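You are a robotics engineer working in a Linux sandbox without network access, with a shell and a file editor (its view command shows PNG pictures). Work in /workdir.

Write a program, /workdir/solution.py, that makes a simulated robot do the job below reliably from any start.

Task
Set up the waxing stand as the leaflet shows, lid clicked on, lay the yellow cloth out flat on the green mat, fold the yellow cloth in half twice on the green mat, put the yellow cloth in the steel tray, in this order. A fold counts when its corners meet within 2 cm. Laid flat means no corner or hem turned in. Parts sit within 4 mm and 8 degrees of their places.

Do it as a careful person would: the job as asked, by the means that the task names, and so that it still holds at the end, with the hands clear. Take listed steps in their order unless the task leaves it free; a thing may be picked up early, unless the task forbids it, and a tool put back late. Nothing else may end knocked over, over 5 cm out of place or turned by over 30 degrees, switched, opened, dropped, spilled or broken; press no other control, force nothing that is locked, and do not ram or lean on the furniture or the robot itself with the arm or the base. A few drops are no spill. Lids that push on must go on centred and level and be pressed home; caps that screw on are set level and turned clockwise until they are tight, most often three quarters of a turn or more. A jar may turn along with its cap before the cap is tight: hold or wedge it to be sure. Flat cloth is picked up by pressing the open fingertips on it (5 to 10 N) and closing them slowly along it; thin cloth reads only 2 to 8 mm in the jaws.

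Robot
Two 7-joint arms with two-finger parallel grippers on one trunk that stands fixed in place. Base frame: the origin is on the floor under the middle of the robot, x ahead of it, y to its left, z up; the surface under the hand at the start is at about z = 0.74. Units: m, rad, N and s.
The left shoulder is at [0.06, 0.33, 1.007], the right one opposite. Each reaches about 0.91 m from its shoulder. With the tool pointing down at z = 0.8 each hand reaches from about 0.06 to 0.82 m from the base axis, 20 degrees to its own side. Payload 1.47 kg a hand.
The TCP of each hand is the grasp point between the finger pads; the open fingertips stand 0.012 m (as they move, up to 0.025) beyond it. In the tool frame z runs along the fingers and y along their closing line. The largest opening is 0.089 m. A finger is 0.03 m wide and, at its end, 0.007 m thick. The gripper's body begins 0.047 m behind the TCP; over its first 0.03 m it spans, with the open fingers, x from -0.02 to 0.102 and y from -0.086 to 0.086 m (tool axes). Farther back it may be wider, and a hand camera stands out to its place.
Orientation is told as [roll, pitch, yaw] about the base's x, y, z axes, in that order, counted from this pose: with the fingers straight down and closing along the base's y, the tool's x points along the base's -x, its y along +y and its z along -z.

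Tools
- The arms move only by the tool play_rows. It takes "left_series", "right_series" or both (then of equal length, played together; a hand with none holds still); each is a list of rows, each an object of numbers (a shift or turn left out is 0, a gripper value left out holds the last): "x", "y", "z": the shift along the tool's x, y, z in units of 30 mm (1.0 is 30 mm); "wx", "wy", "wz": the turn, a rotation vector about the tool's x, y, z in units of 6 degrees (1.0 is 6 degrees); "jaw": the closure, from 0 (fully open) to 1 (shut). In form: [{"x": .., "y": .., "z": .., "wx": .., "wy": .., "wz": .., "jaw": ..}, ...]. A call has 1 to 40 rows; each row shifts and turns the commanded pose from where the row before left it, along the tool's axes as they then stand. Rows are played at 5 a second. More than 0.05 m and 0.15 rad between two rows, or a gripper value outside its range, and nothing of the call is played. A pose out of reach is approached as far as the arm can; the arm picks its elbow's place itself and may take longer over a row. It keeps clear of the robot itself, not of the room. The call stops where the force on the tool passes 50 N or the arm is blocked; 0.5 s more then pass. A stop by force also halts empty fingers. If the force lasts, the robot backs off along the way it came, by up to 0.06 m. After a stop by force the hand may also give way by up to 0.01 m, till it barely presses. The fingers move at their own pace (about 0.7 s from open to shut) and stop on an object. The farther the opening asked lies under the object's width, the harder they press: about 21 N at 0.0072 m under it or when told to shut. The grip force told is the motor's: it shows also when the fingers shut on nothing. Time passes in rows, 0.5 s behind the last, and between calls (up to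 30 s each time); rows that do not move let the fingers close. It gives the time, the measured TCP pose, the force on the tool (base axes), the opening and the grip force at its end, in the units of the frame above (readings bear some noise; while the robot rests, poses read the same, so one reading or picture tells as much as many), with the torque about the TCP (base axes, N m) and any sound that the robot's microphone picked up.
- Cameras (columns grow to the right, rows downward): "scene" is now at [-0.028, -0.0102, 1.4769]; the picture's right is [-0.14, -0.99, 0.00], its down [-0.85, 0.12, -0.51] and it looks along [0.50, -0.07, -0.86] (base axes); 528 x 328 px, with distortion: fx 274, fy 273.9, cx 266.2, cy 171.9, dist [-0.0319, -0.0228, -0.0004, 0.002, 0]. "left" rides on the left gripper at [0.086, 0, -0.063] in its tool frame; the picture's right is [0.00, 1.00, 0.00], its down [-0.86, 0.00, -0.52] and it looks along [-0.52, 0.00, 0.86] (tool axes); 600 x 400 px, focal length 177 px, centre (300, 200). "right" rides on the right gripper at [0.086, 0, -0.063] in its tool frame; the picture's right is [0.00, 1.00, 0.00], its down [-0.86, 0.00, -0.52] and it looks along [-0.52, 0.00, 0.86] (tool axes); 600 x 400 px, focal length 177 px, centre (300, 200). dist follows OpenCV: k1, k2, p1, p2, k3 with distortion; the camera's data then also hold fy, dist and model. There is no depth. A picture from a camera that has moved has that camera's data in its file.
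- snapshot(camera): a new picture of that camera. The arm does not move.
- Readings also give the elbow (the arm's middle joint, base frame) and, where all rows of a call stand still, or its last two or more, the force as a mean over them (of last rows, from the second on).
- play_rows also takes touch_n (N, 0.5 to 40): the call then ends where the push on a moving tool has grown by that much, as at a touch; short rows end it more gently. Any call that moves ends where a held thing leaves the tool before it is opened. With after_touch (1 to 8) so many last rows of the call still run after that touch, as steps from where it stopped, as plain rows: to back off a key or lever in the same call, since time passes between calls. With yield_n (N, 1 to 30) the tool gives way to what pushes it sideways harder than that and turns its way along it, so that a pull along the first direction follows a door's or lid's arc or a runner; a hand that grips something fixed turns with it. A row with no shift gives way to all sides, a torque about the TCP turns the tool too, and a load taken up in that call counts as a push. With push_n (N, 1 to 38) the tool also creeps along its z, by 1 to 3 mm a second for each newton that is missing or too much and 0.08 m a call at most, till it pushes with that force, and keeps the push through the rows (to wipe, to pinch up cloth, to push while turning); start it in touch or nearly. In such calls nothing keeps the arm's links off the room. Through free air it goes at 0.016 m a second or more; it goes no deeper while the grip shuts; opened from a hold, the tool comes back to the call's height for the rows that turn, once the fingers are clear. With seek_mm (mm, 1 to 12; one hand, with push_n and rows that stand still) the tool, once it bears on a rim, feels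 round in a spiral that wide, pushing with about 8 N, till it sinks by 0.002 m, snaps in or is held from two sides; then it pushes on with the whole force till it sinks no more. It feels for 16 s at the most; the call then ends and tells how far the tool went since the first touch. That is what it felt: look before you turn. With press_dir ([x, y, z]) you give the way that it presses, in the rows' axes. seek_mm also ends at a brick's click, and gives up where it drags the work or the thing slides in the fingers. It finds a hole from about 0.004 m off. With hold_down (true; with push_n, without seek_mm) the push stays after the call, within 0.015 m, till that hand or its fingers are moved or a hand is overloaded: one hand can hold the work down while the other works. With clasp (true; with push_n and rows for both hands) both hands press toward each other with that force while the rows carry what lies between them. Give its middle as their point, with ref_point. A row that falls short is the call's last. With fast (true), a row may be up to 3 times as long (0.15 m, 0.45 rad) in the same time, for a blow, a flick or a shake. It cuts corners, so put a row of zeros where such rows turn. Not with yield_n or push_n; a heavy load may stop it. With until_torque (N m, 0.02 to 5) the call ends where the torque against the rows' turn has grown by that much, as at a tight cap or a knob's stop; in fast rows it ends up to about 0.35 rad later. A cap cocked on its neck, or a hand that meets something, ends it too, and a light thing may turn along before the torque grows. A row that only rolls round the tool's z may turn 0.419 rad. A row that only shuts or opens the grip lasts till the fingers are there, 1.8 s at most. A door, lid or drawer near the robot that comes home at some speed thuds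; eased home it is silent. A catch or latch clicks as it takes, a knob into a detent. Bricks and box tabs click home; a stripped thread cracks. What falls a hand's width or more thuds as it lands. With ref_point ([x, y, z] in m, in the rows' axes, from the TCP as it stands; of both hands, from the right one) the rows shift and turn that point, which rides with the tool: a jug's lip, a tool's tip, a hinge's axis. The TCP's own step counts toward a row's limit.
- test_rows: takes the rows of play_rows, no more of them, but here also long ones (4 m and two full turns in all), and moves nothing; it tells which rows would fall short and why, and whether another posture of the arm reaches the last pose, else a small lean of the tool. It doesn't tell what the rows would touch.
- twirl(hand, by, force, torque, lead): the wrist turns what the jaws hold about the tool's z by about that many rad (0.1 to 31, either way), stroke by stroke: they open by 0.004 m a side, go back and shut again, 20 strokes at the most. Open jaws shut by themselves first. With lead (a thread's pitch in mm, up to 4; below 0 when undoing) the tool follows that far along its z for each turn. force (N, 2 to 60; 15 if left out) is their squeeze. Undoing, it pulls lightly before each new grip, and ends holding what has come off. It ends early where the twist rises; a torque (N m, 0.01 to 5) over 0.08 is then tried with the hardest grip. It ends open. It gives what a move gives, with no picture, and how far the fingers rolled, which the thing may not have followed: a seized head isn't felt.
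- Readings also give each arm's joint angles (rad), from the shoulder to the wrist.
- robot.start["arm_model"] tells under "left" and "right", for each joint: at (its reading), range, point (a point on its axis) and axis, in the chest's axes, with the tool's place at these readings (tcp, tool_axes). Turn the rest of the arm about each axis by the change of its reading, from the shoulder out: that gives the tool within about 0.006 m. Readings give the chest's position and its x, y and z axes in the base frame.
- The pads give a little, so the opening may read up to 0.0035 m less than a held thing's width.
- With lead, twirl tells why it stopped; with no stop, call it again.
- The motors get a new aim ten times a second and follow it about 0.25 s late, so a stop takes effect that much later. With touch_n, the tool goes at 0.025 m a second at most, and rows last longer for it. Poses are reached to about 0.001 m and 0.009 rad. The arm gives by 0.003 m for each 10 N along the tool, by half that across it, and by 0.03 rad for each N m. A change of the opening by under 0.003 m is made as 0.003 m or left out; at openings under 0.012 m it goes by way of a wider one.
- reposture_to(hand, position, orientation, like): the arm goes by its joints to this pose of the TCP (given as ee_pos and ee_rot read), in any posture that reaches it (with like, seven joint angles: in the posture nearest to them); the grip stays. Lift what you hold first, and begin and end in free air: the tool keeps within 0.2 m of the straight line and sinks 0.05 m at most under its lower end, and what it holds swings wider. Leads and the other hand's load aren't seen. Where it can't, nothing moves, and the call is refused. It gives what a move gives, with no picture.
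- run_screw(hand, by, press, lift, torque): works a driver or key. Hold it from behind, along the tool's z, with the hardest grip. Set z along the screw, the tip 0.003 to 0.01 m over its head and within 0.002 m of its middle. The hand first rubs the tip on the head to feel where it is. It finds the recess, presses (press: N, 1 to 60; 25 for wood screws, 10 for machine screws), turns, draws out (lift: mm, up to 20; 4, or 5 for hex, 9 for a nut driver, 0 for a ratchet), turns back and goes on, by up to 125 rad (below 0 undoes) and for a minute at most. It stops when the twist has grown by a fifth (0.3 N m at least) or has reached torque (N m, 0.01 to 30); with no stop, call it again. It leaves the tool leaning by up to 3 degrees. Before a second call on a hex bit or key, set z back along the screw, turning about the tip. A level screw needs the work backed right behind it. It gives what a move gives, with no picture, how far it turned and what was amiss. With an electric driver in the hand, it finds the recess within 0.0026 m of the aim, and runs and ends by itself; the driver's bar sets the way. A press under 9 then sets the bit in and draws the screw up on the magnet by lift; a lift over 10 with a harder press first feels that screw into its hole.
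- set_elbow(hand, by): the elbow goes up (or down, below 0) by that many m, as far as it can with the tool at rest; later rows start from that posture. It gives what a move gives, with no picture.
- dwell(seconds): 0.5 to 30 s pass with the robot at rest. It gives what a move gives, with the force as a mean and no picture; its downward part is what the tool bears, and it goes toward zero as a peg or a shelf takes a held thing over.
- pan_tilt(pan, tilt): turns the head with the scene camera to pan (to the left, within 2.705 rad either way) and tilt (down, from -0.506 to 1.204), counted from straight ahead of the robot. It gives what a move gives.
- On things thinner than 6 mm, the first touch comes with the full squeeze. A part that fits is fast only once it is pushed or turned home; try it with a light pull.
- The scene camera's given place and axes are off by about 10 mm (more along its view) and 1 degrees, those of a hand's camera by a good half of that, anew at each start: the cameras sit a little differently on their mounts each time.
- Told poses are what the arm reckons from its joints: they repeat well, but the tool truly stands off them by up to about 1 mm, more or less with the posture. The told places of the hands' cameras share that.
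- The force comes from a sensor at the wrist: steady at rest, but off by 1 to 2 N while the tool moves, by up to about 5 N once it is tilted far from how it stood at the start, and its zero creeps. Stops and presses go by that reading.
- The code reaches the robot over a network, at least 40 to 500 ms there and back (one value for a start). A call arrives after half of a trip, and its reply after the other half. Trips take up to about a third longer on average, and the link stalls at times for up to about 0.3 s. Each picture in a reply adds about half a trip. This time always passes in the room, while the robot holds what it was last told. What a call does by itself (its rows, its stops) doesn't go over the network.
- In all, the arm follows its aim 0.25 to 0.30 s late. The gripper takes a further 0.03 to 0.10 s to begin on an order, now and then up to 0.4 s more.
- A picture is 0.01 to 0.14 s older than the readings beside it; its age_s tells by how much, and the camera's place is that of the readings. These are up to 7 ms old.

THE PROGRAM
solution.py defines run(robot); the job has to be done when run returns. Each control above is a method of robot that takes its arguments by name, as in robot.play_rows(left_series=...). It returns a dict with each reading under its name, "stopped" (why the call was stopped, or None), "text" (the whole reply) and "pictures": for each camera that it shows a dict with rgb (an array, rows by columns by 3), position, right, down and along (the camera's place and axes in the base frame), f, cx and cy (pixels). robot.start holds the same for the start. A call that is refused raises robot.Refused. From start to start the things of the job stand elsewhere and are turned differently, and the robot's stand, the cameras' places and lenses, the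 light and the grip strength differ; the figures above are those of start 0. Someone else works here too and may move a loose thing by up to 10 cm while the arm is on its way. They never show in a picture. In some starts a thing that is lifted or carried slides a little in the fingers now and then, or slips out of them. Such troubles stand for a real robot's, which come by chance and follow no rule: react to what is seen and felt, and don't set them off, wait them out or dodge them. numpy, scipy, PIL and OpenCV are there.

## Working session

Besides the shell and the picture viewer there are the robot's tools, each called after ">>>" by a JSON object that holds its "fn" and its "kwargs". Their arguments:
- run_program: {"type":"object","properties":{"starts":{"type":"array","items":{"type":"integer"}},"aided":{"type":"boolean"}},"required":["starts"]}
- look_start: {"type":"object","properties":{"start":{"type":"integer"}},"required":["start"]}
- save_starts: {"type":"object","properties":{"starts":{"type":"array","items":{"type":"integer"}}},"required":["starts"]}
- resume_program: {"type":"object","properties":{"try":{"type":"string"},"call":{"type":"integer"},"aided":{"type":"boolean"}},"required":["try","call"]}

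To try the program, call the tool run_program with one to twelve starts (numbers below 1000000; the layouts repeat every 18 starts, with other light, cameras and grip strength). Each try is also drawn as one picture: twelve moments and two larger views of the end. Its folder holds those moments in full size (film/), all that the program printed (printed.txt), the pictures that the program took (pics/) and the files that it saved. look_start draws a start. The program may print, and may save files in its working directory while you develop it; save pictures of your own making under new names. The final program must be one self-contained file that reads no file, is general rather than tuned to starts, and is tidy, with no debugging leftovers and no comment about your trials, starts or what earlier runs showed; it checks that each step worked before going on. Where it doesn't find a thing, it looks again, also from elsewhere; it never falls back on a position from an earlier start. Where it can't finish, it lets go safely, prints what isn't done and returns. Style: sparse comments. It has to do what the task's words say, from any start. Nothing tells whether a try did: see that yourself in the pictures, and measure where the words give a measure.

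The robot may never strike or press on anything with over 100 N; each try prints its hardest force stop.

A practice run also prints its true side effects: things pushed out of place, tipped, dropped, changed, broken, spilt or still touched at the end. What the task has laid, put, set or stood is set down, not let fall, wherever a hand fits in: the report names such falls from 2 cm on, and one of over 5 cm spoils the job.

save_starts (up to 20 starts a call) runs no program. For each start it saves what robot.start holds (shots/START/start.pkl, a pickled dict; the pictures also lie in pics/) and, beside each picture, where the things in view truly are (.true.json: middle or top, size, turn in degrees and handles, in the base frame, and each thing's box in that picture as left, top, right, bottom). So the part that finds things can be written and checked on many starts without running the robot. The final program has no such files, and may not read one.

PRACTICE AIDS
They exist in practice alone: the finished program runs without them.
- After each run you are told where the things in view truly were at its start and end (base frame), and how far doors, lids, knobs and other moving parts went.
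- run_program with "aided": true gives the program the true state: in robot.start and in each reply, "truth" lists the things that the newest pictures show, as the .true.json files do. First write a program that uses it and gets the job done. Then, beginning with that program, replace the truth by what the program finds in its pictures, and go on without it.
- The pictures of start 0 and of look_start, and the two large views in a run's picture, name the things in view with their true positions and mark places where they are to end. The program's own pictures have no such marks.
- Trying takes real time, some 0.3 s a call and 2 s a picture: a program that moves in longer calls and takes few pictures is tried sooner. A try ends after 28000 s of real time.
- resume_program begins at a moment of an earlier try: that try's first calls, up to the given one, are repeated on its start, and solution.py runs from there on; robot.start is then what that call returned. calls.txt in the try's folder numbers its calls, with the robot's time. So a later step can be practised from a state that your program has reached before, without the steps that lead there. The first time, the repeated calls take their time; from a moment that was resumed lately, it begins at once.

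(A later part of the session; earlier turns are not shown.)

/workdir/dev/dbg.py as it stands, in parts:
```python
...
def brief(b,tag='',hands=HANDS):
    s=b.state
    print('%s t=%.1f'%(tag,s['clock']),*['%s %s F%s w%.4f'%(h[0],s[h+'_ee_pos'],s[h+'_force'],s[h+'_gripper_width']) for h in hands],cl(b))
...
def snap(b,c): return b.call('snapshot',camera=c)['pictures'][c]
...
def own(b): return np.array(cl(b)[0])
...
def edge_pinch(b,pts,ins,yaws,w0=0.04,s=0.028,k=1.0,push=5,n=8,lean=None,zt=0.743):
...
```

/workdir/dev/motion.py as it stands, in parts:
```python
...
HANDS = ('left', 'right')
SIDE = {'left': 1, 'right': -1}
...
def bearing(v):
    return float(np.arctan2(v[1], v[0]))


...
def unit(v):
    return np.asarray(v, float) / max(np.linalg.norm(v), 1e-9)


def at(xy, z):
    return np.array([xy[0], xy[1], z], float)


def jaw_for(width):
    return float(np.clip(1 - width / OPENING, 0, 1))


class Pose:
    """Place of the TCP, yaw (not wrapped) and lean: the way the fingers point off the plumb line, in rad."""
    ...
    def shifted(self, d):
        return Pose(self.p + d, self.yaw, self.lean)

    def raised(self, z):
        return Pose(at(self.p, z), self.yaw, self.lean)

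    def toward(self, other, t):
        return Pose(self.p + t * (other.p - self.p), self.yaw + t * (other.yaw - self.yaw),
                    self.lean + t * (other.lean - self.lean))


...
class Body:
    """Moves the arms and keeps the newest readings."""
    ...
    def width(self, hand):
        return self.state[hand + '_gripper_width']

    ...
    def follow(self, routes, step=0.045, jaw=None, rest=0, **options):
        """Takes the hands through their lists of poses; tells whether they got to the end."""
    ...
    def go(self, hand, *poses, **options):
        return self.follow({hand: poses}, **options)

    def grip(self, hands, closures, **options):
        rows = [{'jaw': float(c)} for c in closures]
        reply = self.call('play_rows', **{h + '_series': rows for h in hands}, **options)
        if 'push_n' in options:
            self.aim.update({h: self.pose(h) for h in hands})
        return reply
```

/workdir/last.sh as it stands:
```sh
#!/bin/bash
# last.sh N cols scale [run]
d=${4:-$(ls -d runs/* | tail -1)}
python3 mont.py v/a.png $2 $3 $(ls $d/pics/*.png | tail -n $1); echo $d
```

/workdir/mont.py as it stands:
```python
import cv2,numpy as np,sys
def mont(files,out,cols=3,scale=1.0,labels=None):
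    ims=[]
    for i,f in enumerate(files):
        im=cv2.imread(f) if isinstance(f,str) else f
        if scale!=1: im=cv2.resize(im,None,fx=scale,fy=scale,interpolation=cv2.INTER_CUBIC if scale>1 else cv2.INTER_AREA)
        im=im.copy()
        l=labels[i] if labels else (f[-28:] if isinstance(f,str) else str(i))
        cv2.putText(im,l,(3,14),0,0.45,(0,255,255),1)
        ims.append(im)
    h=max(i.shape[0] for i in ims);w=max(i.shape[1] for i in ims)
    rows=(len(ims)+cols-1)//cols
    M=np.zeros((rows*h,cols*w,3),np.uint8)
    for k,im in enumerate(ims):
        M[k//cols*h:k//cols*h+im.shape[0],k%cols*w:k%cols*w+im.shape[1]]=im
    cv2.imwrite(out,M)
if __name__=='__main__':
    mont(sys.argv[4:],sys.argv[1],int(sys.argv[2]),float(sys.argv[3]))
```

View /workdir/v/a.png

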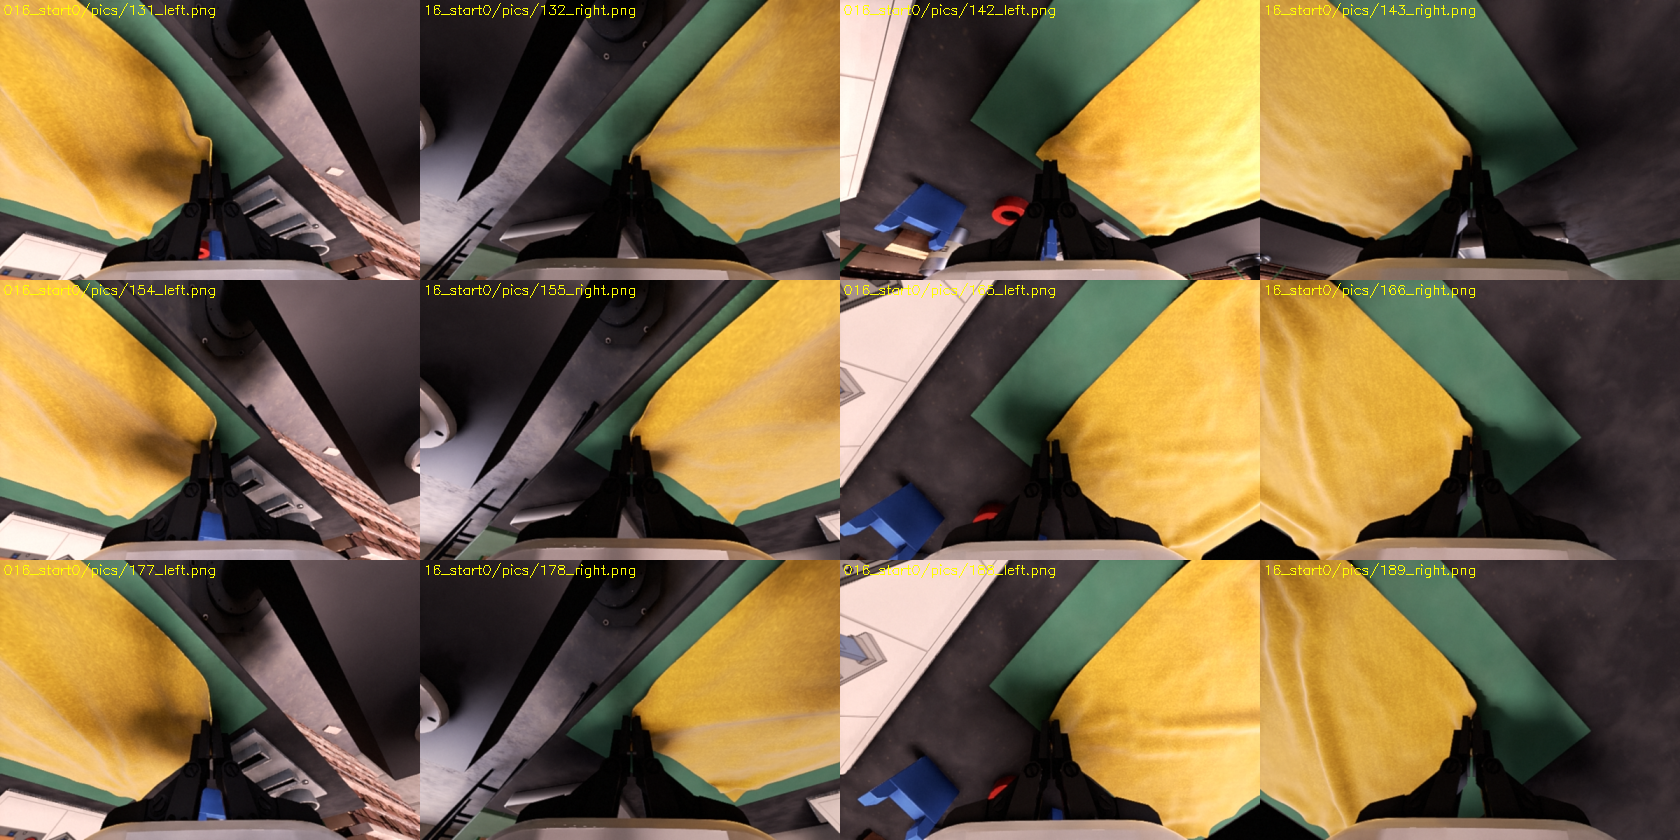

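```bash
cd /workdir; cat dev/motion.py dev/dbg.py > solution.py; cat >> solution.py <<'E'
def gaps(b):
    c=own(b);print('   gaps',[round(1000*np.linalg.norm(c[i]-c[j])) for i,j in((0,3),(1,2),(0,1),(2,3),(0,2),(1,3))])
def arch(A,Z,z0,slope=0.7,top=0.085):
    X=np.linalg.norm(Z.p[:2]-A.p[:2])
    return [A.toward(Z,s).raised(z0+min(top,slope*X*min(s,1-s))) for s in (0.1,0.3,0.5,0.7,0.85,1)]
def run(robot):
    b=Body(robot);t=time.time()
    c=own(b)[:,:2];mid=c.mean(0);s=0.028
    src={'left':c[2],'right':c[3]};dst={'left':c[1],'right':c[0]}
    D={h:unit(mid-src[h]) for h in HANDS};E={h:unit(mid-dst[h]) for h in HANDS}
    Y={h:2.356*SIDE[h] for h in HANDS}
    b.follow({h:[Pose([0.5,-0.05+0.16*SIDE[h],0.95],1.0*SIDE[h]),Pose(at(src[h],0.85),Y[h])] for h in HANDS})
    edge_pinch(b,src,D,Y,0.042,s,1.0,5)
    A={h:b.aim[h] for h in HANDS};brief(b)
    if min(b.width(h) for h in HANDS)<0.001: return
    Z={h:Pose(at(dst[h]+s*E[h],0.776),0.785*SIDE[h]) for h in HANDS}
    b.follow({h:arch(A[h],Z[h],0.778) for h in HANDS},step=0.025);brief(b);gaps(b)
    b.grip(HANDS,[jaw_for(0.02)]);brief(b)
    b.follow({h:[Z[h].shifted(at(-0.05*E[h],0)),Z[h].shifted(at(-0.05*E[h],0.05))] for h in HANDS},step=0.012);brief(b);gaps(b)
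    snap(b,'left');snap(b,'right')
    b.follow({'left':[Pose([0.38,0.0,0.95],0.1)],'right':[Pose([0.42,-0.35,0.98],-0.3)]})
    snap(b,'left')
    c=own(b)[:,:2]
    u=unit(c[0]+c[3]-c[1]-c[2]);v=np.array([-u[1],u[0]])
    p=(c[1]+c[2])/2+0.075*v;q=(c[0]+c[3])/2+0.075*v
    yaw=bearing(v);s=0.035
    edge_pinch(b,{'left':p},{'left':u},{'left':yaw},0.048,s,1.0,6);brief(b);snap(b,'left')
    if b.width('left')<0.001: return
    Z=Pose(at(q-s*u,0.78),yaw)
    W=arch(b.aim['left'],Z,0.781)
    b.go('left',*W[:3],step=0.025);brief(b);snap(b,'scene');snap(b,'right')
    b.go('left',*W[3:],step=0.025);brief(b);gaps(b);snap(b,'left')
    b.grip(['left'],[jaw_for(0.02)])
    b.go('left',Z.shifted(at(0.055*u,0)),Z.shifted(at(0.055*u,0.05)),step=0.012);brief(b);gaps(b)
    b.go('left',Pose([0.38,-0.1,0.9],0.0));snap(b,'left')
    print(time.time()-t)
E
```

```text
(no output)
```

>>> {"fn": "resume_program", "kwargs": {"try": "runs/014_start0", "call": 95, "aided": true}}

```text
start 0: the program ran to its end; ended at 188 s after 24 calls; force stops 0; side effects: none; picture: runs/017_start0/film.png
truly, at the start (base frame, m): wax pot middle [0.537, 0.386, 0.769], turned -16.0 degrees; felt dauber middle [0.383, 0.382, 0.777], turned -5.0 degrees; billet rest middle [0.43, 0.245, 0.767], turned 23.0 degrees; billet rest middle [0.6, 0.287, 0.767], turned -104.0 degrees; sample billet middle [0.55, 0.465, 0.752], turned 175.0 degrees; pot lid middle [0.51, 0.237, 0.748], turned -161.0 degrees; yellow cloth middle [0.429, -0.445, 0.763], its own corners [[0.423, -0.402, 0.745], [0.339, -0.497, 0.774], [0.42, -0.467, 0.774], [0.565, -0.412, 0.741]], 28% lying open; green mat top [0.435, -0.055, 0.743], turned -90.0 degrees; wax tray top [0.403, -0.431, 0.744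], turned -117.0 degrees; steel tray middle [0.403, -0.431, 0.752], turned -117.0 degrees; leaflet middle [0.789, 0.153, 0.873], turned -90.0 degrees
truly, at the end (base frame, m): wax pot middle [0.537, 0.386, 0.769], turned -16.0 degrees; felt dauber middle [0.383, 0.382, 0.777], turned -5.0 degrees; billet rest middle [0.43, 0.245, 0.767], turned 23.0 degrees; billet rest middle [0.6, 0.287, 0.767], turned -104.0 degrees; sample billet middle [0.55, 0.465, 0.752], turned 175.0 degrees; pot lid middle [0.51, 0.237, 0.748], turned -161.0 degrees; yellow cloth middle [0.329, -0.13, 0.749], its own corners [[0.266, -0.204, 0.744], [0.265, -0.035, 0.745], [0.31, -0.222, 0.755], [0.27, -0.205, 0.745]], 29% lying open; green mat top [0.435, -0.055, 0.743], turned -90.0 degrees; wax tray top [0.397, -0.435, 0.744], turned -118.0 degrees; steel tray middle [0.397, -0.435, 0.752], turned -118.0 degrees
 t=159.0 l [0.5484, 0.0966, 0.7686] F[1.3, 2.3, 4.3] w0.0017 r [0.5526, -0.1684, 0.7684] F[2.5, -1.3, 3.7] w0.0017 ([[0.268, -0.204, 0.748], [0.276, 0.089, 0.744], [0.549, 0.097, 0.743], [0.55, -0.171, 0.766]], 0.93, 0.766)
 t=162.7 l [0.2941, 0.069, 0.7756] F[-0.2, -0.1, -0.2] w0.0017 r [0.285, -0.182, 0.7771] F[0.2, -0.4, 0.1] w0.0017 ([[0.267, -0.204, 0.749], [0.276, 0.089, 0.744], [0.294, 0.068, 0.75], [0.288, -0.185, 0.774]], 0.49, 0.774)
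   gaps [38, 28, 293, 254, 273, 276]
 t=163.7 l [0.294, 0.0693, 0.7753] F[0.1, -0.2, -0.1] w0.0195 r [0.285, -0.1821, 0.777] F[0.2, -0.1, 0.1] w0.0195 ([[0.267, -0.204, 0.749], [0.276, 0.089, 0.744], [0.306, 0.066, 0.748], [0.282, -0.192, 0.773]], 0.49, 0.773)
 t=166.4 l [0.2576, 0.1036, 0.8236] F[-0.1, -0.1, -0.3] w0.0195 r [0.2507, -0.2187, 0.8252] F[0.5, 0.0, -0.3] w0.0195 ([[0.266, -0.204, 0.747], [0.276, 0.09, 0.744], [0.276, 0.096, 0.759], [0.271, -0.2, 0.747]], 0.49, 0.759)
   gaps [6, 16, 294, 296, 300, 290]
 t=176.0 l [0.3489, 0.0559, 0.7699] F[0.8, 2.7, 6.4] w0.0071 r [0.4179, -0.3486, 0.9793] F[0.4, -0.4, -0.1] w0.0195 ([[0.266, -0.204, 0.747], [0.277, 0.089, 0.744], [0.312, 0.087, 0.765], [0.271, -0.2, 0.747]], 0.49, 0.765)
 t=179.3 l [0.3455, -0.0573, 0.8578] F[0.0, 0.1, 0.1] w0.0021 r [0.418, -0.3486, 0.9792] F[0.4, -0.3, -0.1] w0.0195 ([[0.266, -0.204, 0.747], [0.27, 0.039, 0.755], [0.32, -0.042, 0.841], [0.271, -0.2, 0.747]], 0.38, 0.855)
 t=181.8 l [0.3424, -0.17, 0.7804] F[0.0, 0.6, 2.1] w0.0023 r [0.4179, -0.3486, 0.9792] F[0.4, -0.4, -0.1] w0.0195 ([[0.266, -0.204, 0.747], [0.262, -0.014, 0.744], [0.319, -0.156, 0.768], [0.27, -0.203, 0.747]], 0.3, 0.778)
   gaps [4, 155, 190, 71, 75, 189]
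 t=185.7 l [0.34, -0.2247, 0.8284] F[0.3, -0.1, -0.1] w0.0204 r [0.418, -0.3486, 0.9792] F[0.3, -0.2, 0.0] w0.0195 ([[0.266, -0.204, 0.744], [0.265, -0.035, 0.745], [0.31, -0.222, 0.755], [0.27, -0.205, 0.745]], 0.29, 0.77)
   gaps [4, 193, 169, 45, 49, 170]
70.26505088806152
```

```bash
cd /workdir; ./last.sh 8 4 0.7;  head -3 $(ls -d runs/* | tail -1)/printed.txt
```

```text
runs/017_start0
 t=159.0 l [0.5484, 0.0966, 0.7686] F[1.3, 2.3, 4.3] w0.0017 r [0.5526, -0.1684, 0.7684] F[2.5, -1.3, 3.7] w0.0017 ([[0.268, -0.204, 0.748], [0.276, 0.089, 0.744], [0.549, 0.097, 0.743], [0.55, -0.171, 0.766]], 0.93, 0.766)
 t=162.7 l [0.2941, 0.069, 0.7756] F[-0.2, -0.1, -0.2] w0.0017 r [0.285, -0.182, 0.7771] F[0.2, -0.4, 0.1] w0.0017 ([[0.267, -0.204, 0.749], [0.276, 0.089, 0.744], [0.294, 0.068, 0.75], [0.288, -0.185, 0.774]], 0.49, 0.774)
   gaps [38, 28, 293, 254, 273, 276]
```

View /workdir/v/a.png

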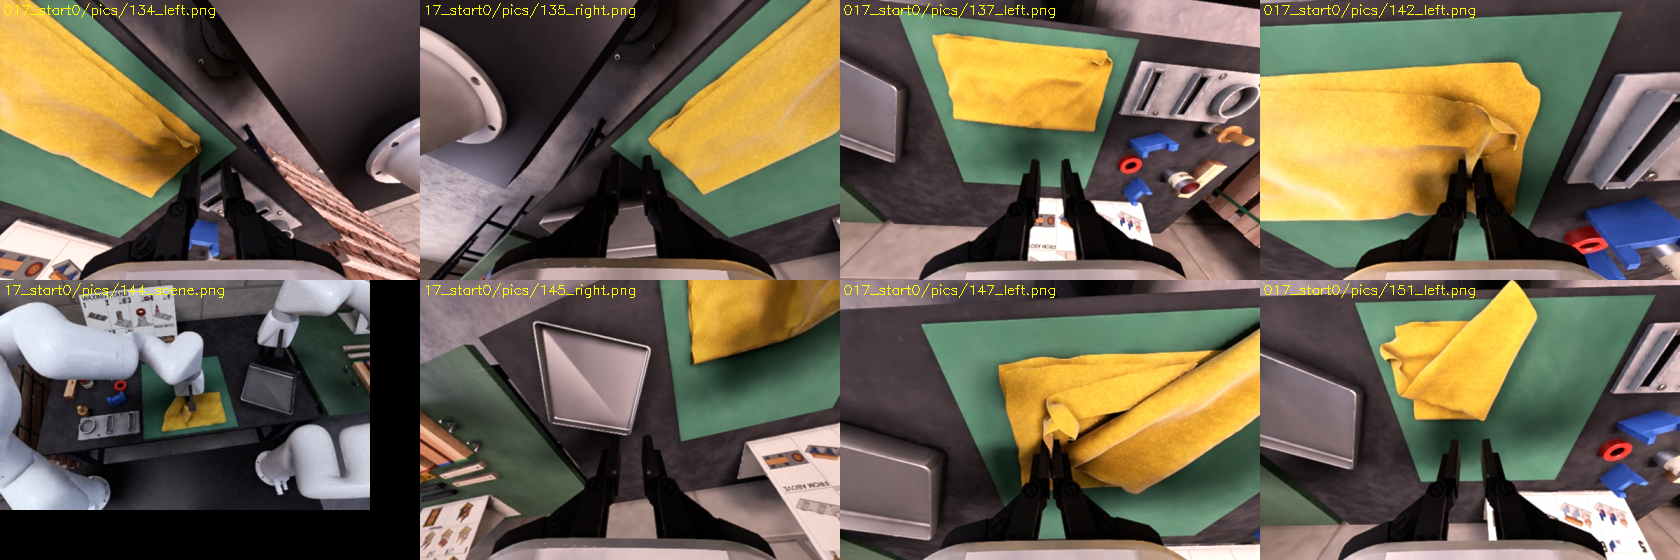

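```bash
cd /workdir; ls; cat dev/motion.py; cat dev/dbg.py
```

```text
dev
last.sh
mont.py
pics
runs
shots
solution.py
start0
v
import numpy as np
import cv2
from scipy import ndimage
from scipy.optimize import least_squares
from scipy.spatial.transform import Rotation

HANDS = ('left', 'right')
SIDE = {'left': 1, 'right': -1}
SHOULDER = {h: np.array([0.06, 0.33 * s, 1.007]) for h, s in SIDE.items()}
FINGERS_DOWN = np.diag([-1.0, 1.0, -1.0])
OPENING = 0.089
ARM_SPAN = 0.63
UP = np.array([0.0, 0.0, 1.0])


class Trouble(Exception):
    pass


def rotvec(v):
    return Rotation.from_rotvec(v).as_matrix()


def heading(a):
    return np.array([np.cos(a), np.sin(a)])


def bearing(v):
    return float(np.arctan2(v[1], v[0]))


def wrap(a, period=2 * np.pi):
    return (a + period / 2) % period - period / 2


def unit(v):
    return np.asarray(v, float) / max(np.linalg.norm(v), 1e-9)


def at(xy, z):
    return np.array([xy[0], xy[1], z], float)


def jaw_for(width):
    return float(np.clip(1 - width / OPENING, 0, 1))


class Pose:
    """Place of the TCP, yaw (not wrapped) and lean: the way the fingers point off the plumb line, in rad."""

    def __init__(self, p, yaw, lean=(0.0, 0.0)):
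        self.p, self.yaw, self.lean = np.array(p, float), float(yaw), np.array(lean, float)

    @property
    def R(self):
        return rotvec([self.lean[1], -self.lean[0], 0]) @ rotvec([0, 0, self.yaw]) @ FINGERS_DOWN

    @staticmethod
    def of(p, R, near):
        z = R[:, 2]
        lean = unit(z[:2]) * np.arccos(np.clip(-z[2], -1, 1))
        flat = rotvec([-lean[1], lean[0], 0]) @ R @ FINGERS_DOWN
        return Pose(p, near + wrap(bearing(flat[:2, 0]) - near), lean)

    def shifted(self, d):
        return Pose(self.p + d, self.yaw, self.lean)

    def raised(self, z):
        return Pose(at(self.p, z), self.yaw, self.lean)

    def toward(self, other, t):
        return Pose(self.p + t * (other.p - self.p), self.yaw + t * (other.yaw - self.yaw),
                    self.lean + t * (other.lean - self.lean))


def azimuth(hand, p):
    return bearing(np.asarray(p)[:2] - SHOULDER[hand][:2])


def stretch(hand, pose):
    """Distance from shoulder to wrist that the pose takes."""
    z = pose.R[:, 2]
    a = pose.p - 0.247 * z - SHOULDER[hand]
    along = a @ z
    return float(np.hypot(along, np.linalg.norm(a - along * z) - 0.076))


def wrist_room(hand, p, yaw):
    """How far the last joint stays from its ends, in rad."""
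    return np.pi - 0.09 - abs(SIDE[hand] * (yaw - azimuth(hand, p)) - np.pi)


def reaching(hand, p, yaw, way=None, most=0.9):
    """The pose at p that leans no more than the reach needs."""
    way = heading(azimuth(hand, p)) if way is None else way
    for lean in np.arange(0, most + 0.01, 0.02):
        pose = Pose(p, yaw, lean * way)
        if stretch(hand, pose) <= ARM_SPAN:
            break
    return pose


class Body:
    """Moves the arms and keeps the newest readings."""

    def __init__(self, robot):
        self.robot = robot
        self.state = dict(robot.start)
        self.aim = {h: self.pose(h) for h in HANDS}

    def call(self, name, **args):
        reply = getattr(self.robot, name)(**args)
        self.state.update({k: v for k, v in reply.items() if k != 'pictures'})
        return reply

    def pose(self, hand):
        p = np.array(self.state[hand + '_ee_pos'])
        R = Rotation.from_euler('xyz', self.state[hand + '_ee_rot']).as_matrix() @ FINGERS_DOWN
        near = azimuth(hand, p) + SIDE[hand] * (self.state[hand + '_joint angles'][6] + np.pi)
        return Pose.of(p, R, near)

    def width(self, hand):
        return self.state[hand + '_gripper_width']

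    def force(self, hand):
        return np.array(self.state[hand + '_force'])

    @staticmethod
    def rows_through(poses):
        rows = []
        for a, b in zip(poses, poses[1:]):
            shift = a.R.T @ (b.p - a.p) / 0.03
            turn = Rotation.from_matrix(a.R.T @ b.R).as_rotvec() / np.radians(6)
            rows.append(dict(zip(('x', 'y', 'z', 'wx', 'wy', 'wz'), map(float, (*shift, *turn)))))
        return rows

    def steps(self, routes, step):
        tracks = {h: [self.aim[h]] for h in routes}
        for leg in zip(*routes.values()):
            legs = {h: (tracks[h][-1], b) for h, b in zip(routes, leg)}
            n = max(max(np.linalg.norm(b.p - a.p) / step,
                        np.hypot(b.yaw - a.yaw, np.linalg.norm(b.lean - a.lean)) / 0.135)
                    for a, b in legs.values())
            n = max(1, int(np.ceil(n - 1e-6)))
            for h, (a, b) in legs.items():
                tracks[h] += [a.toward(b, (i + 1) / n) for i in range(n)]
        return tracks

    def follow(self, routes, step=0.045, jaw=None, rest=0, **options):
        """Takes the hands through their lists of poses; tells whether they got to the end."""
        tracks = self.steps(routes, step)
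        for track in tracks.values():
            track += [track[-1]] * rest
        count = len(next(iter(tracks.values()))) - 1
        for i in range(0, count, 40):
            series = {}
            for h, track in tracks.items():
                rows = series[h + '_series'] = self.rows_through(track[i:i + 41])
                closure = jaw.get(h) if isinstance(jaw, dict) else jaw
                if closure is not None:
                    rows[0]['jaw'] = float(closure)
            reply = self.call('play_rows', **series, **options)
            arrived = not reply['stopped']
            for h, track in tracks.items():
                goal, now = track[min(i + 40, count)], self.pose(h)
                near = np.linalg.norm(now.p - goal.p) < 0.004 and np.linalg.norm(now.R - goal.R) < 0.06
                self.aim[h] = goal if near and not reply['stopped'] else now
                arrived = arrived and near
            if not arrived:
                return False
        return True

    def go(self, hand, *poses, **options):
        return self.follow({hand: poses}, **options)

    def grip(self, hands, closures, **options):
        rows = [{'jaw': float(c)} for c in closures]
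        reply = self.call('play_rows', **{h + '_series': rows for h in hands}, **options)
        if 'push_n' in options:
            self.aim.update({h: self.pose(h) for h in hands})
        return reply

import time, pickle
def truth(b,name):
    return [t for t in b.state.get('truth',[]) if t['name']==name]
def cl(b):
    c=truth(b,'yellow cloth')
    return (c[0]['own_corners'],c[0]['lies_open'],c[0]['top_z']) if c else None
def brief(b,tag='',hands=HANDS):
    s=b.state
    print('%s t=%.1f'%(tag,s['clock']),*['%s %s F%s w%.4f'%(h[0],s[h+'_ee_pos'],s[h+'_force'],s[h+'_gripper_width']) for h in hands],cl(b))
_call=Body.call
def call2(s,name,**k):
    o=_call(s,name,**k)
    extra=[l for l in o['text'].split('\n') if not any(l.startswith(w) for w in('clock','left_','right_','chest','head','left joints','right joints','pictures','taken'))]
    if extra: print('   >>',name,[e[:220] for e in extra])
    return o
Body.call=call2
def snap(b,c): return b.call('snapshot',camera=c)['pictures'][c]
def pinch(b,poses,w0=0.03,push=6,zt=0.743):
    j0=jaw_for(w0)
    b.follow({h:[p.raised(0.80),p.raised(zt+0.032)] for h,p in poses.items()},jaw=j0)
    hs=list(poses)
    b.grip(hs,[j0]*5+list(np.linspace(j0,1,6))+[1],push_n=push)
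    brief(b,'pinched',hs)
def tip(w): return 0.012+0.013*np.sqrt(max(0,1-(w/0.089)**2))
def pinch(b,poses,w0=0.045,push=7,zt=0.743,n=8,verbose=True):
    j0=jaw_for(w0)
    b.follow({h:[p.raised(0.80),p.raised(zt+tip(w0)+0.006)] for h,p in poses.items()},jaw=j0)
    hs=list(poses)
    b.grip(hs,[j0]*8,push_n=push)
    if verbose: brief(b,'pressed',hs)
    b.grip(hs,list(np.linspace(j0,1,n+1))[1:]+[1,1],push_n=push)
    brief(b,'pinched w0=%.3f push=%g n=%d'%(w0,push,n),hs)
def take(b,h,P,tries=((0.055,5),(0.065,5),(0.075,7))):
    for w0,push in tries:
        pinch(b,{h:P},w0,push,n=6,verbose=False)
        b.go(h,b.aim[h].shifted([0,0,0.03]),step=0.015);brief(b,'lift',[h])
        if b.width(h)>0.001: return True
    raise Trouble('no pinch')
def own(b): return np.array(cl(b)[0])
def pinch2(b,poses,shift,w0=0.05,push=5,zt=0.743,n=8):
    """poses: start centre; shift: dict of base-frame xy shifts while closing"""
    j0=jaw_for(w0);hs=list(poses)
    b.follow({h:[p.raised(0.80),p.raised(zt+tip(w0)+0.006)] for h,p in poses.items()},jaw=j0)
    b.grip(hs,[j0]*7,push_n=push)
    series={}
    for h in hs:
        d=b.aim[h].R.T@at(shift[h],0)/n/0.03
        series[h+'_series']=[dict(x=float(d[0]),y=float(d[1]),jaw=float(j)) for j in np.linspace(j0,1,n+1)[1:]]+[dict(jaw=1.)]*2
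    b.call('play_rows',**series,push_n=push);b.aim.update({h:b.pose(h) for h in hs})
    brief(b,'pinched',hs)
def edge_pinch(b,pts,ins,yaws,w0=0.04,s=0.028,k=1.0,push=5,n=8,lean=None,zt=0.743):
    hs=list(pts);j0=jaw_for(w0)
    P={}
    for h in hs:
        L=np.zeros(2) if lean is None else lean[h]
        t=np.linalg.norm(L)
        # lowest fingertip edge on the aimed point
        xy=pts[h]+(s-w0/2)*ins[h]
        z=zt+0.006+tip(w0)*np.cos(t)+0.015*np.sin(t)
        if t>0: xy=xy-unit(L)*(tip(w0)*np.sin(t)-0.008*np.cos(t))
        P[h]=Pose(at(xy,z),yaws[h],L)
    b.follow({h:[P[h].raised(0.81),P[h]] for h in hs},jaw=j0)
    b.grip(hs,[j0]*7,push_n=push)
    series={}
    for h in hs:
        d=b.aim[h].R.T@at((k-0.5)*w0*ins[h],0)/n/0.03
        series[h+'_series']=[dict(x=float(d[0]),y=float(d[1]),jaw=float(j)) for j in np.linspace(j0,1,n+1)[1:]]+[dict(jaw=1.)]*2
    b.call('play_rows',**series,push_n=push);b.aim.update({h:b.pose(h) for h in hs})
```

```bash
cd /workdir; sed -n '/^def run/,$p' solution.py; cat runs/017_start0/calls.txt | tail -30; cat last.sh; cat mont.py
```

```text
def run(robot):
    b=Body(robot);t=time.time()
    c=own(b)[:,:2];mid=c.mean(0);s=0.028
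    src={'left':c[2],'right':c[3]};dst={'left':c[1],'right':c[0]}
    D={h:unit(mid-src[h]) for h in HANDS};E={h:unit(mid-dst[h]) for h in HANDS}
    Y={h:2.356*SIDE[h] for h in HANDS}
    b.follow({h:[Pose([0.5,-0.05+0.16*SIDE[h],0.95],1.0*SIDE[h]),Pose(at(src[h],0.85),Y[h])] for h in HANDS})
    edge_pinch(b,src,D,Y,0.042,s,1.0,5)
    A={h:b.aim[h] for h in HANDS};brief(b)
    if min(b.width(h) for h in HANDS)<0.001: return
    Z={h:Pose(at(dst[h]+s*E[h],0.776),0.785*SIDE[h]) for h in HANDS}
    b.follow({h:arch(A[h],Z[h],0.778) for h in HANDS},step=0.025);brief(b);gaps(b)
    b.grip(HANDS,[jaw_for(0.02)]);brief(b)
    b.follow({h:[Z[h].shifted(at(-0.05*E[h],0)),Z[h].shifted(at(-0.05*E[h],0.05))] for h in HANDS},step=0.012);brief(b);gaps(b)
    snap(b,'left');snap(b,'right')
    b.follow({'left':[Pose([0.38,0.0,0.95],0.1)],'right':[Pose([0.42,-0.35,0.98],-0.3)]})
    snap(b,'left')
    c=own(b)[:,:2]
    u=unit(c[0]+c[3]-c[1]-c[2]);v=np.array([-u[1],u[0]])
    p=(c[1]+c[2])/2+0.075*v;q=(c[0]+c[3])/2+0.075*v
    yaw=bearing(v);s=0.035
    edge_pinch(b,{'left':p},{'left':u},{'left':yaw},0.048,s,1.0,6);brief(b);snap(b,'left')
    if b.width('left')<0.001: return
    Z=Pose(at(q-s*u,0.78),yaw)
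    W=arch(b.aim['left'],Z,0.781)
    b.go('left',*W[:3],step=0.025);brief(b);snap(b,'scene');snap(b,'right')
    b.go('left',*W[3:],step=0.025);brief(b);gaps(b);snap(b,'left')
    b.grip(['left'],[jaw_for(0.02)])
    b.go('left',Z.shifted(at(0.055*u,0)),Z.shifted(at(0.055*u,0.05)),step=0.012);brief(b);gaps(b)
    b.go('left',Pose([0.38,-0.1,0.9],0.0));snap(b,'left')
    print(time.time()-t)
90 142.8 s play_rows
91 145.1 s play_rows
92 146.1 s play_rows
93 146.2 s snapshot
94 148.4 s play_rows
95 148.5 s snapshot
96 153.0 s play_rows
97 154.3 s play_rows
98 156.3 s play_rows
99 159.0 s play_rows
100 162.7 s play_rows
101 163.7 s play_rows
102 166.4 s play_rows
103 166.5 s snapshot
104 166.7 s snapshot
105 169.4 s play_rows
106 169.6 s snapshot
107 171.3 s play_rows
108 173.4 s play_rows
109 176.0 s play_rows
110 176.2 s snapshot
111 179.3 s play_rows
112 179.4 s snapshot
113 179.6 s snapshot
114 181.8 s play_rows
115 181.9 s snapshot
116 183.0 s play_rows
117 185.7 s play_rows
118 188.0 s play_rows
119 188.1 s snapshot
#!/bin/bash
# last.sh N cols scale [run]
d=${4:-$(ls -d runs/* | tail -1)}
python3 mont.py v/a.png $2 $3 $(ls $d/pics/*.png | tail -n $1); echo $d
import cv2,numpy as np,sys
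def mont(files,out,cols=3,scale=1.0,labels=None):
    ims=[]
    for i,f in enumerate(files):
        im=cv2.imread(f) if isinstance(f,str) else f
        if scale!=1: im=cv2.resize(im,None,fx=scale,fy=scale,interpolation=cv2.INTER_CUBIC if scale>1 else cv2.INTER_AREA)
        im=im.copy()
        l=labels[i] if labels else (f[-28:] if isinstance(f,str) else str(i))
        cv2.putText(im,l,(3,14),0,0.45,(0,255,255),1)
        ims.append(im)
    h=max(i.shape[0] for i in ims);w=max(i.shape[1] for i in ims)
    rows=(len(ims)+cols-1)//cols
    M=np.zeros((rows*h,cols*w,3),np.uint8)
    for k,im in enumerate(ims):
        M[k//cols*h:k//cols*h+im.shape[0],k%cols*w:k%cols*w+im.shape[1]]=im
    cv2.imwrite(out,M)
if __name__=='__main__':
    mont(sys.argv[4:],sys.argv[1],int(sys.argv[2]),float(sys.argv[3]))
```

View /workdir/start0/pics/000_scene.png

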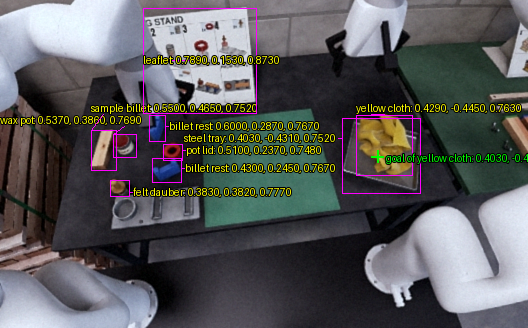

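```bash
cd /workdir; sed -n '/^def edge_pinch/,$p' solution.py | sed -n '18,60p'; cat runs/017_start0/printed.txt | cut -c1-330; ./last.sh 9 3 1 runs/017_start0
```

```text
    b.call('play_rows',**series,push_n=push);b.aim.update({h:b.pose(h) for h in hs})
def gaps(b):
    c=own(b);print('   gaps',[round(1000*np.linalg.norm(c[i]-c[j])) for i,j in((0,3),(1,2),(0,1),(2,3),(0,2),(1,3))])
def arch(A,Z,z0,slope=0.7,top=0.085):
    X=np.linalg.norm(Z.p[:2]-A.p[:2])
    return [A.toward(Z,s).raised(z0+min(top,slope*X*min(s,1-s))) for s in (0.1,0.3,0.5,0.7,0.85,1)]
def run(robot):
    b=Body(robot);t=time.time()
    c=own(b)[:,:2];mid=c.mean(0);s=0.028
    src={'left':c[2],'right':c[3]};dst={'left':c[1],'right':c[0]}
    D={h:unit(mid-src[h]) for h in HANDS};E={h:unit(mid-dst[h]) for h in HANDS}
    Y={h:2.356*SIDE[h] for h in HANDS}
    b.follow({h:[Pose([0.5,-0.05+0.16*SIDE[h],0.95],1.0*SIDE[h]),Pose(at(src[h],0.85),Y[h])] for h in HANDS})
    edge_pinch(b,src,D,Y,0.042,s,1.0,5)
    A={h:b.aim[h] for h in HANDS};brief(b)
    if min(b.width(h) for h in HANDS)<0.001: return
    Z={h:Pose(at(dst[h]+s*E[h],0.776),0.785*SIDE[h]) for h in HANDS}
    b.follow({h:arch(A[h],Z[h],0.778) for h in HANDS},step=0.025);brief(b);gaps(b)
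    b.grip(HANDS,[jaw_for(0.02)]);brief(b)
    b.follow({h:[Z[h].shifted(at(-0.05*E[h],0)),Z[h].shifted(at(-0.05*E[h],0.05))] for h in HANDS},step=0.012);brief(b);gaps(b)
    snap(b,'left');snap(b,'right')
    b.follow({'left':[Pose([0.38,0.0,0.95],0.1)],'right':[Pose([0.42,-0.35,0.98],-0.3)]})
    snap(b,'left')
    c=own(b)[:,:2]
    u=unit(c[0]+c[3]-c[1]-c[2]);v=np.array([-u[1],u[0]])
    p=(c[1]+c[2])/2+0.075*v;q=(c[0]+c[3])/2+0.075*v
    yaw=bearing(v);s=0.035
    edge_pinch(b,{'left':p},{'left':u},{'left':yaw},0.048,s,1.0,6);brief(b);snap(b,'left')
    if b.width('left')<0.001: return
    Z=Pose(at(q-s*u,0.78),yaw)
    W=arch(b.aim['left'],Z,0.781)
    b.go('left',*W[:3],step=0.025);brief(b);snap(b,'scene');snap(b,'right')
    b.go('left',*W[3:],step=0.025);brief(b);gaps(b);snap(b,'left')
    b.grip(['left'],[jaw_for(0.02)])
    b.go('left',Z.shifted(at(0.055*u,0)),Z.shifted(at(0.055*u,0.05)),step=0.012);brief(b);gaps(b)
    b.go('left',Pose([0.38,-0.1,0.9],0.0));snap(b,'left')
    print(time.time()-t)
 t=159.0 l [0.5484, 0.0966, 0.7686] F[1.3, 2.3, 4.3] w0.0017 r [0.5526, -0.1684, 0.7684] F[2.5, -1.3, 3.7] w0.0017 ([[0.268, -0.204, 0.748], [0.276, 0.089, 0.744], [0.549, 0.097, 0.743], [0.55, -0.171, 0.766]], 0.93, 0.766)
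 t=162.7 l [0.2941, 0.069, 0.7756] F[-0.2, -0.1, -0.2] w0.0017 r [0.285, -0.182, 0.7771] F[0.2, -0.4, 0.1] w0.0017 ([[0.267, -0.204, 0.749], [0.276, 0.089, 0.744], [0.294, 0.068, 0.75], [0.288, -0.185, 0.774]], 0.49, 0.774)
   gaps [38, 28, 293, 254, 273, 276]
 t=163.7 l [0.294, 0.0693, 0.7753] F[0.1, -0.2, -0.1] w0.0195 r [0.285, -0.1821, 0.777] F[0.2, -0.1, 0.1] w0.0195 ([[0.267, -0.204, 0.749], [0.276, 0.089, 0.744], [0.306, 0.066, 0.748], [0.282, -0.192, 0.773]], 0.49, 0.773)
 t=166.4 l [0.2576, 0.1036, 0.8236] F[-0.1, -0.1, -0.3] w0.0195 r [0.2507, -0.2187, 0.8252] F[0.5, 0.0, -0.3] w0.0195 ([[0.266, -0.204, 0.747], [0.276, 0.09, 0.744], [0.276, 0.096, 0.759], [0.271, -0.2, 0.747]], 0.49, 0.759)
   gaps [6, 16, 294, 296, 300, 290]
 t=176.0 l [0.3489, 0.0559, 0.7699] F[0.8, 2.7, 6.4] w0.0071 r [0.4179, -0.3486, 0.9793] F[0.4, -0.4, -0.1] w0.0195 ([[0.266, -0.204, 0.747], [0.277, 0.089, 0.744], [0.312, 0.087, 0.765], [0.271, -0.2, 0.747]], 0.49, 0.765)
 t=179.3 l [0.3455, -0.0573, 0.8578] F[0.0, 0.1, 0.1] w0.0021 r [0.418, -0.3486, 0.9792] F[0.4, -0.3, -0.1] w0.0195 ([[0.266, -0.204, 0.747], [0.27, 0.039, 0.755], [0.32, -0.042, 0.841], [0.271, -0.2, 0.747]], 0.38, 0.855)
 t=181.8 l [0.3424, -0.17, 0.7804] F[0.0, 0.6, 2.1] w0.0023 r [0.4179, -0.3486, 0.9792] F[0.4, -0.4, -0.1] w0.0195 ([[0.266, -0.204, 0.747], [0.262, -0.014, 0.744], [0.319, -0.156, 0.768], [0.27, -0.203, 0.747]], 0.3, 0.778)
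   gaps [4, 155, 190, 71, 75, 189]
 t=185.7 l [0.34, -0.2247, 0.8284] F[0.3, -0.1, -0.1] w0.0204 r [0.418, -0.3486, 0.9792] F[0.3, -0.2, 0.0] w0.0195 ([[0.266, -0.204, 0.744], [0.265, -0.035, 0.745], [0.31, -0.222, 0.755], [0.27, -0.205, 0.745]], 0.29, 0.77)
   gaps [4, 193, 169, 45, 49, 170]
70.26505088806152
runs/017_start0
```

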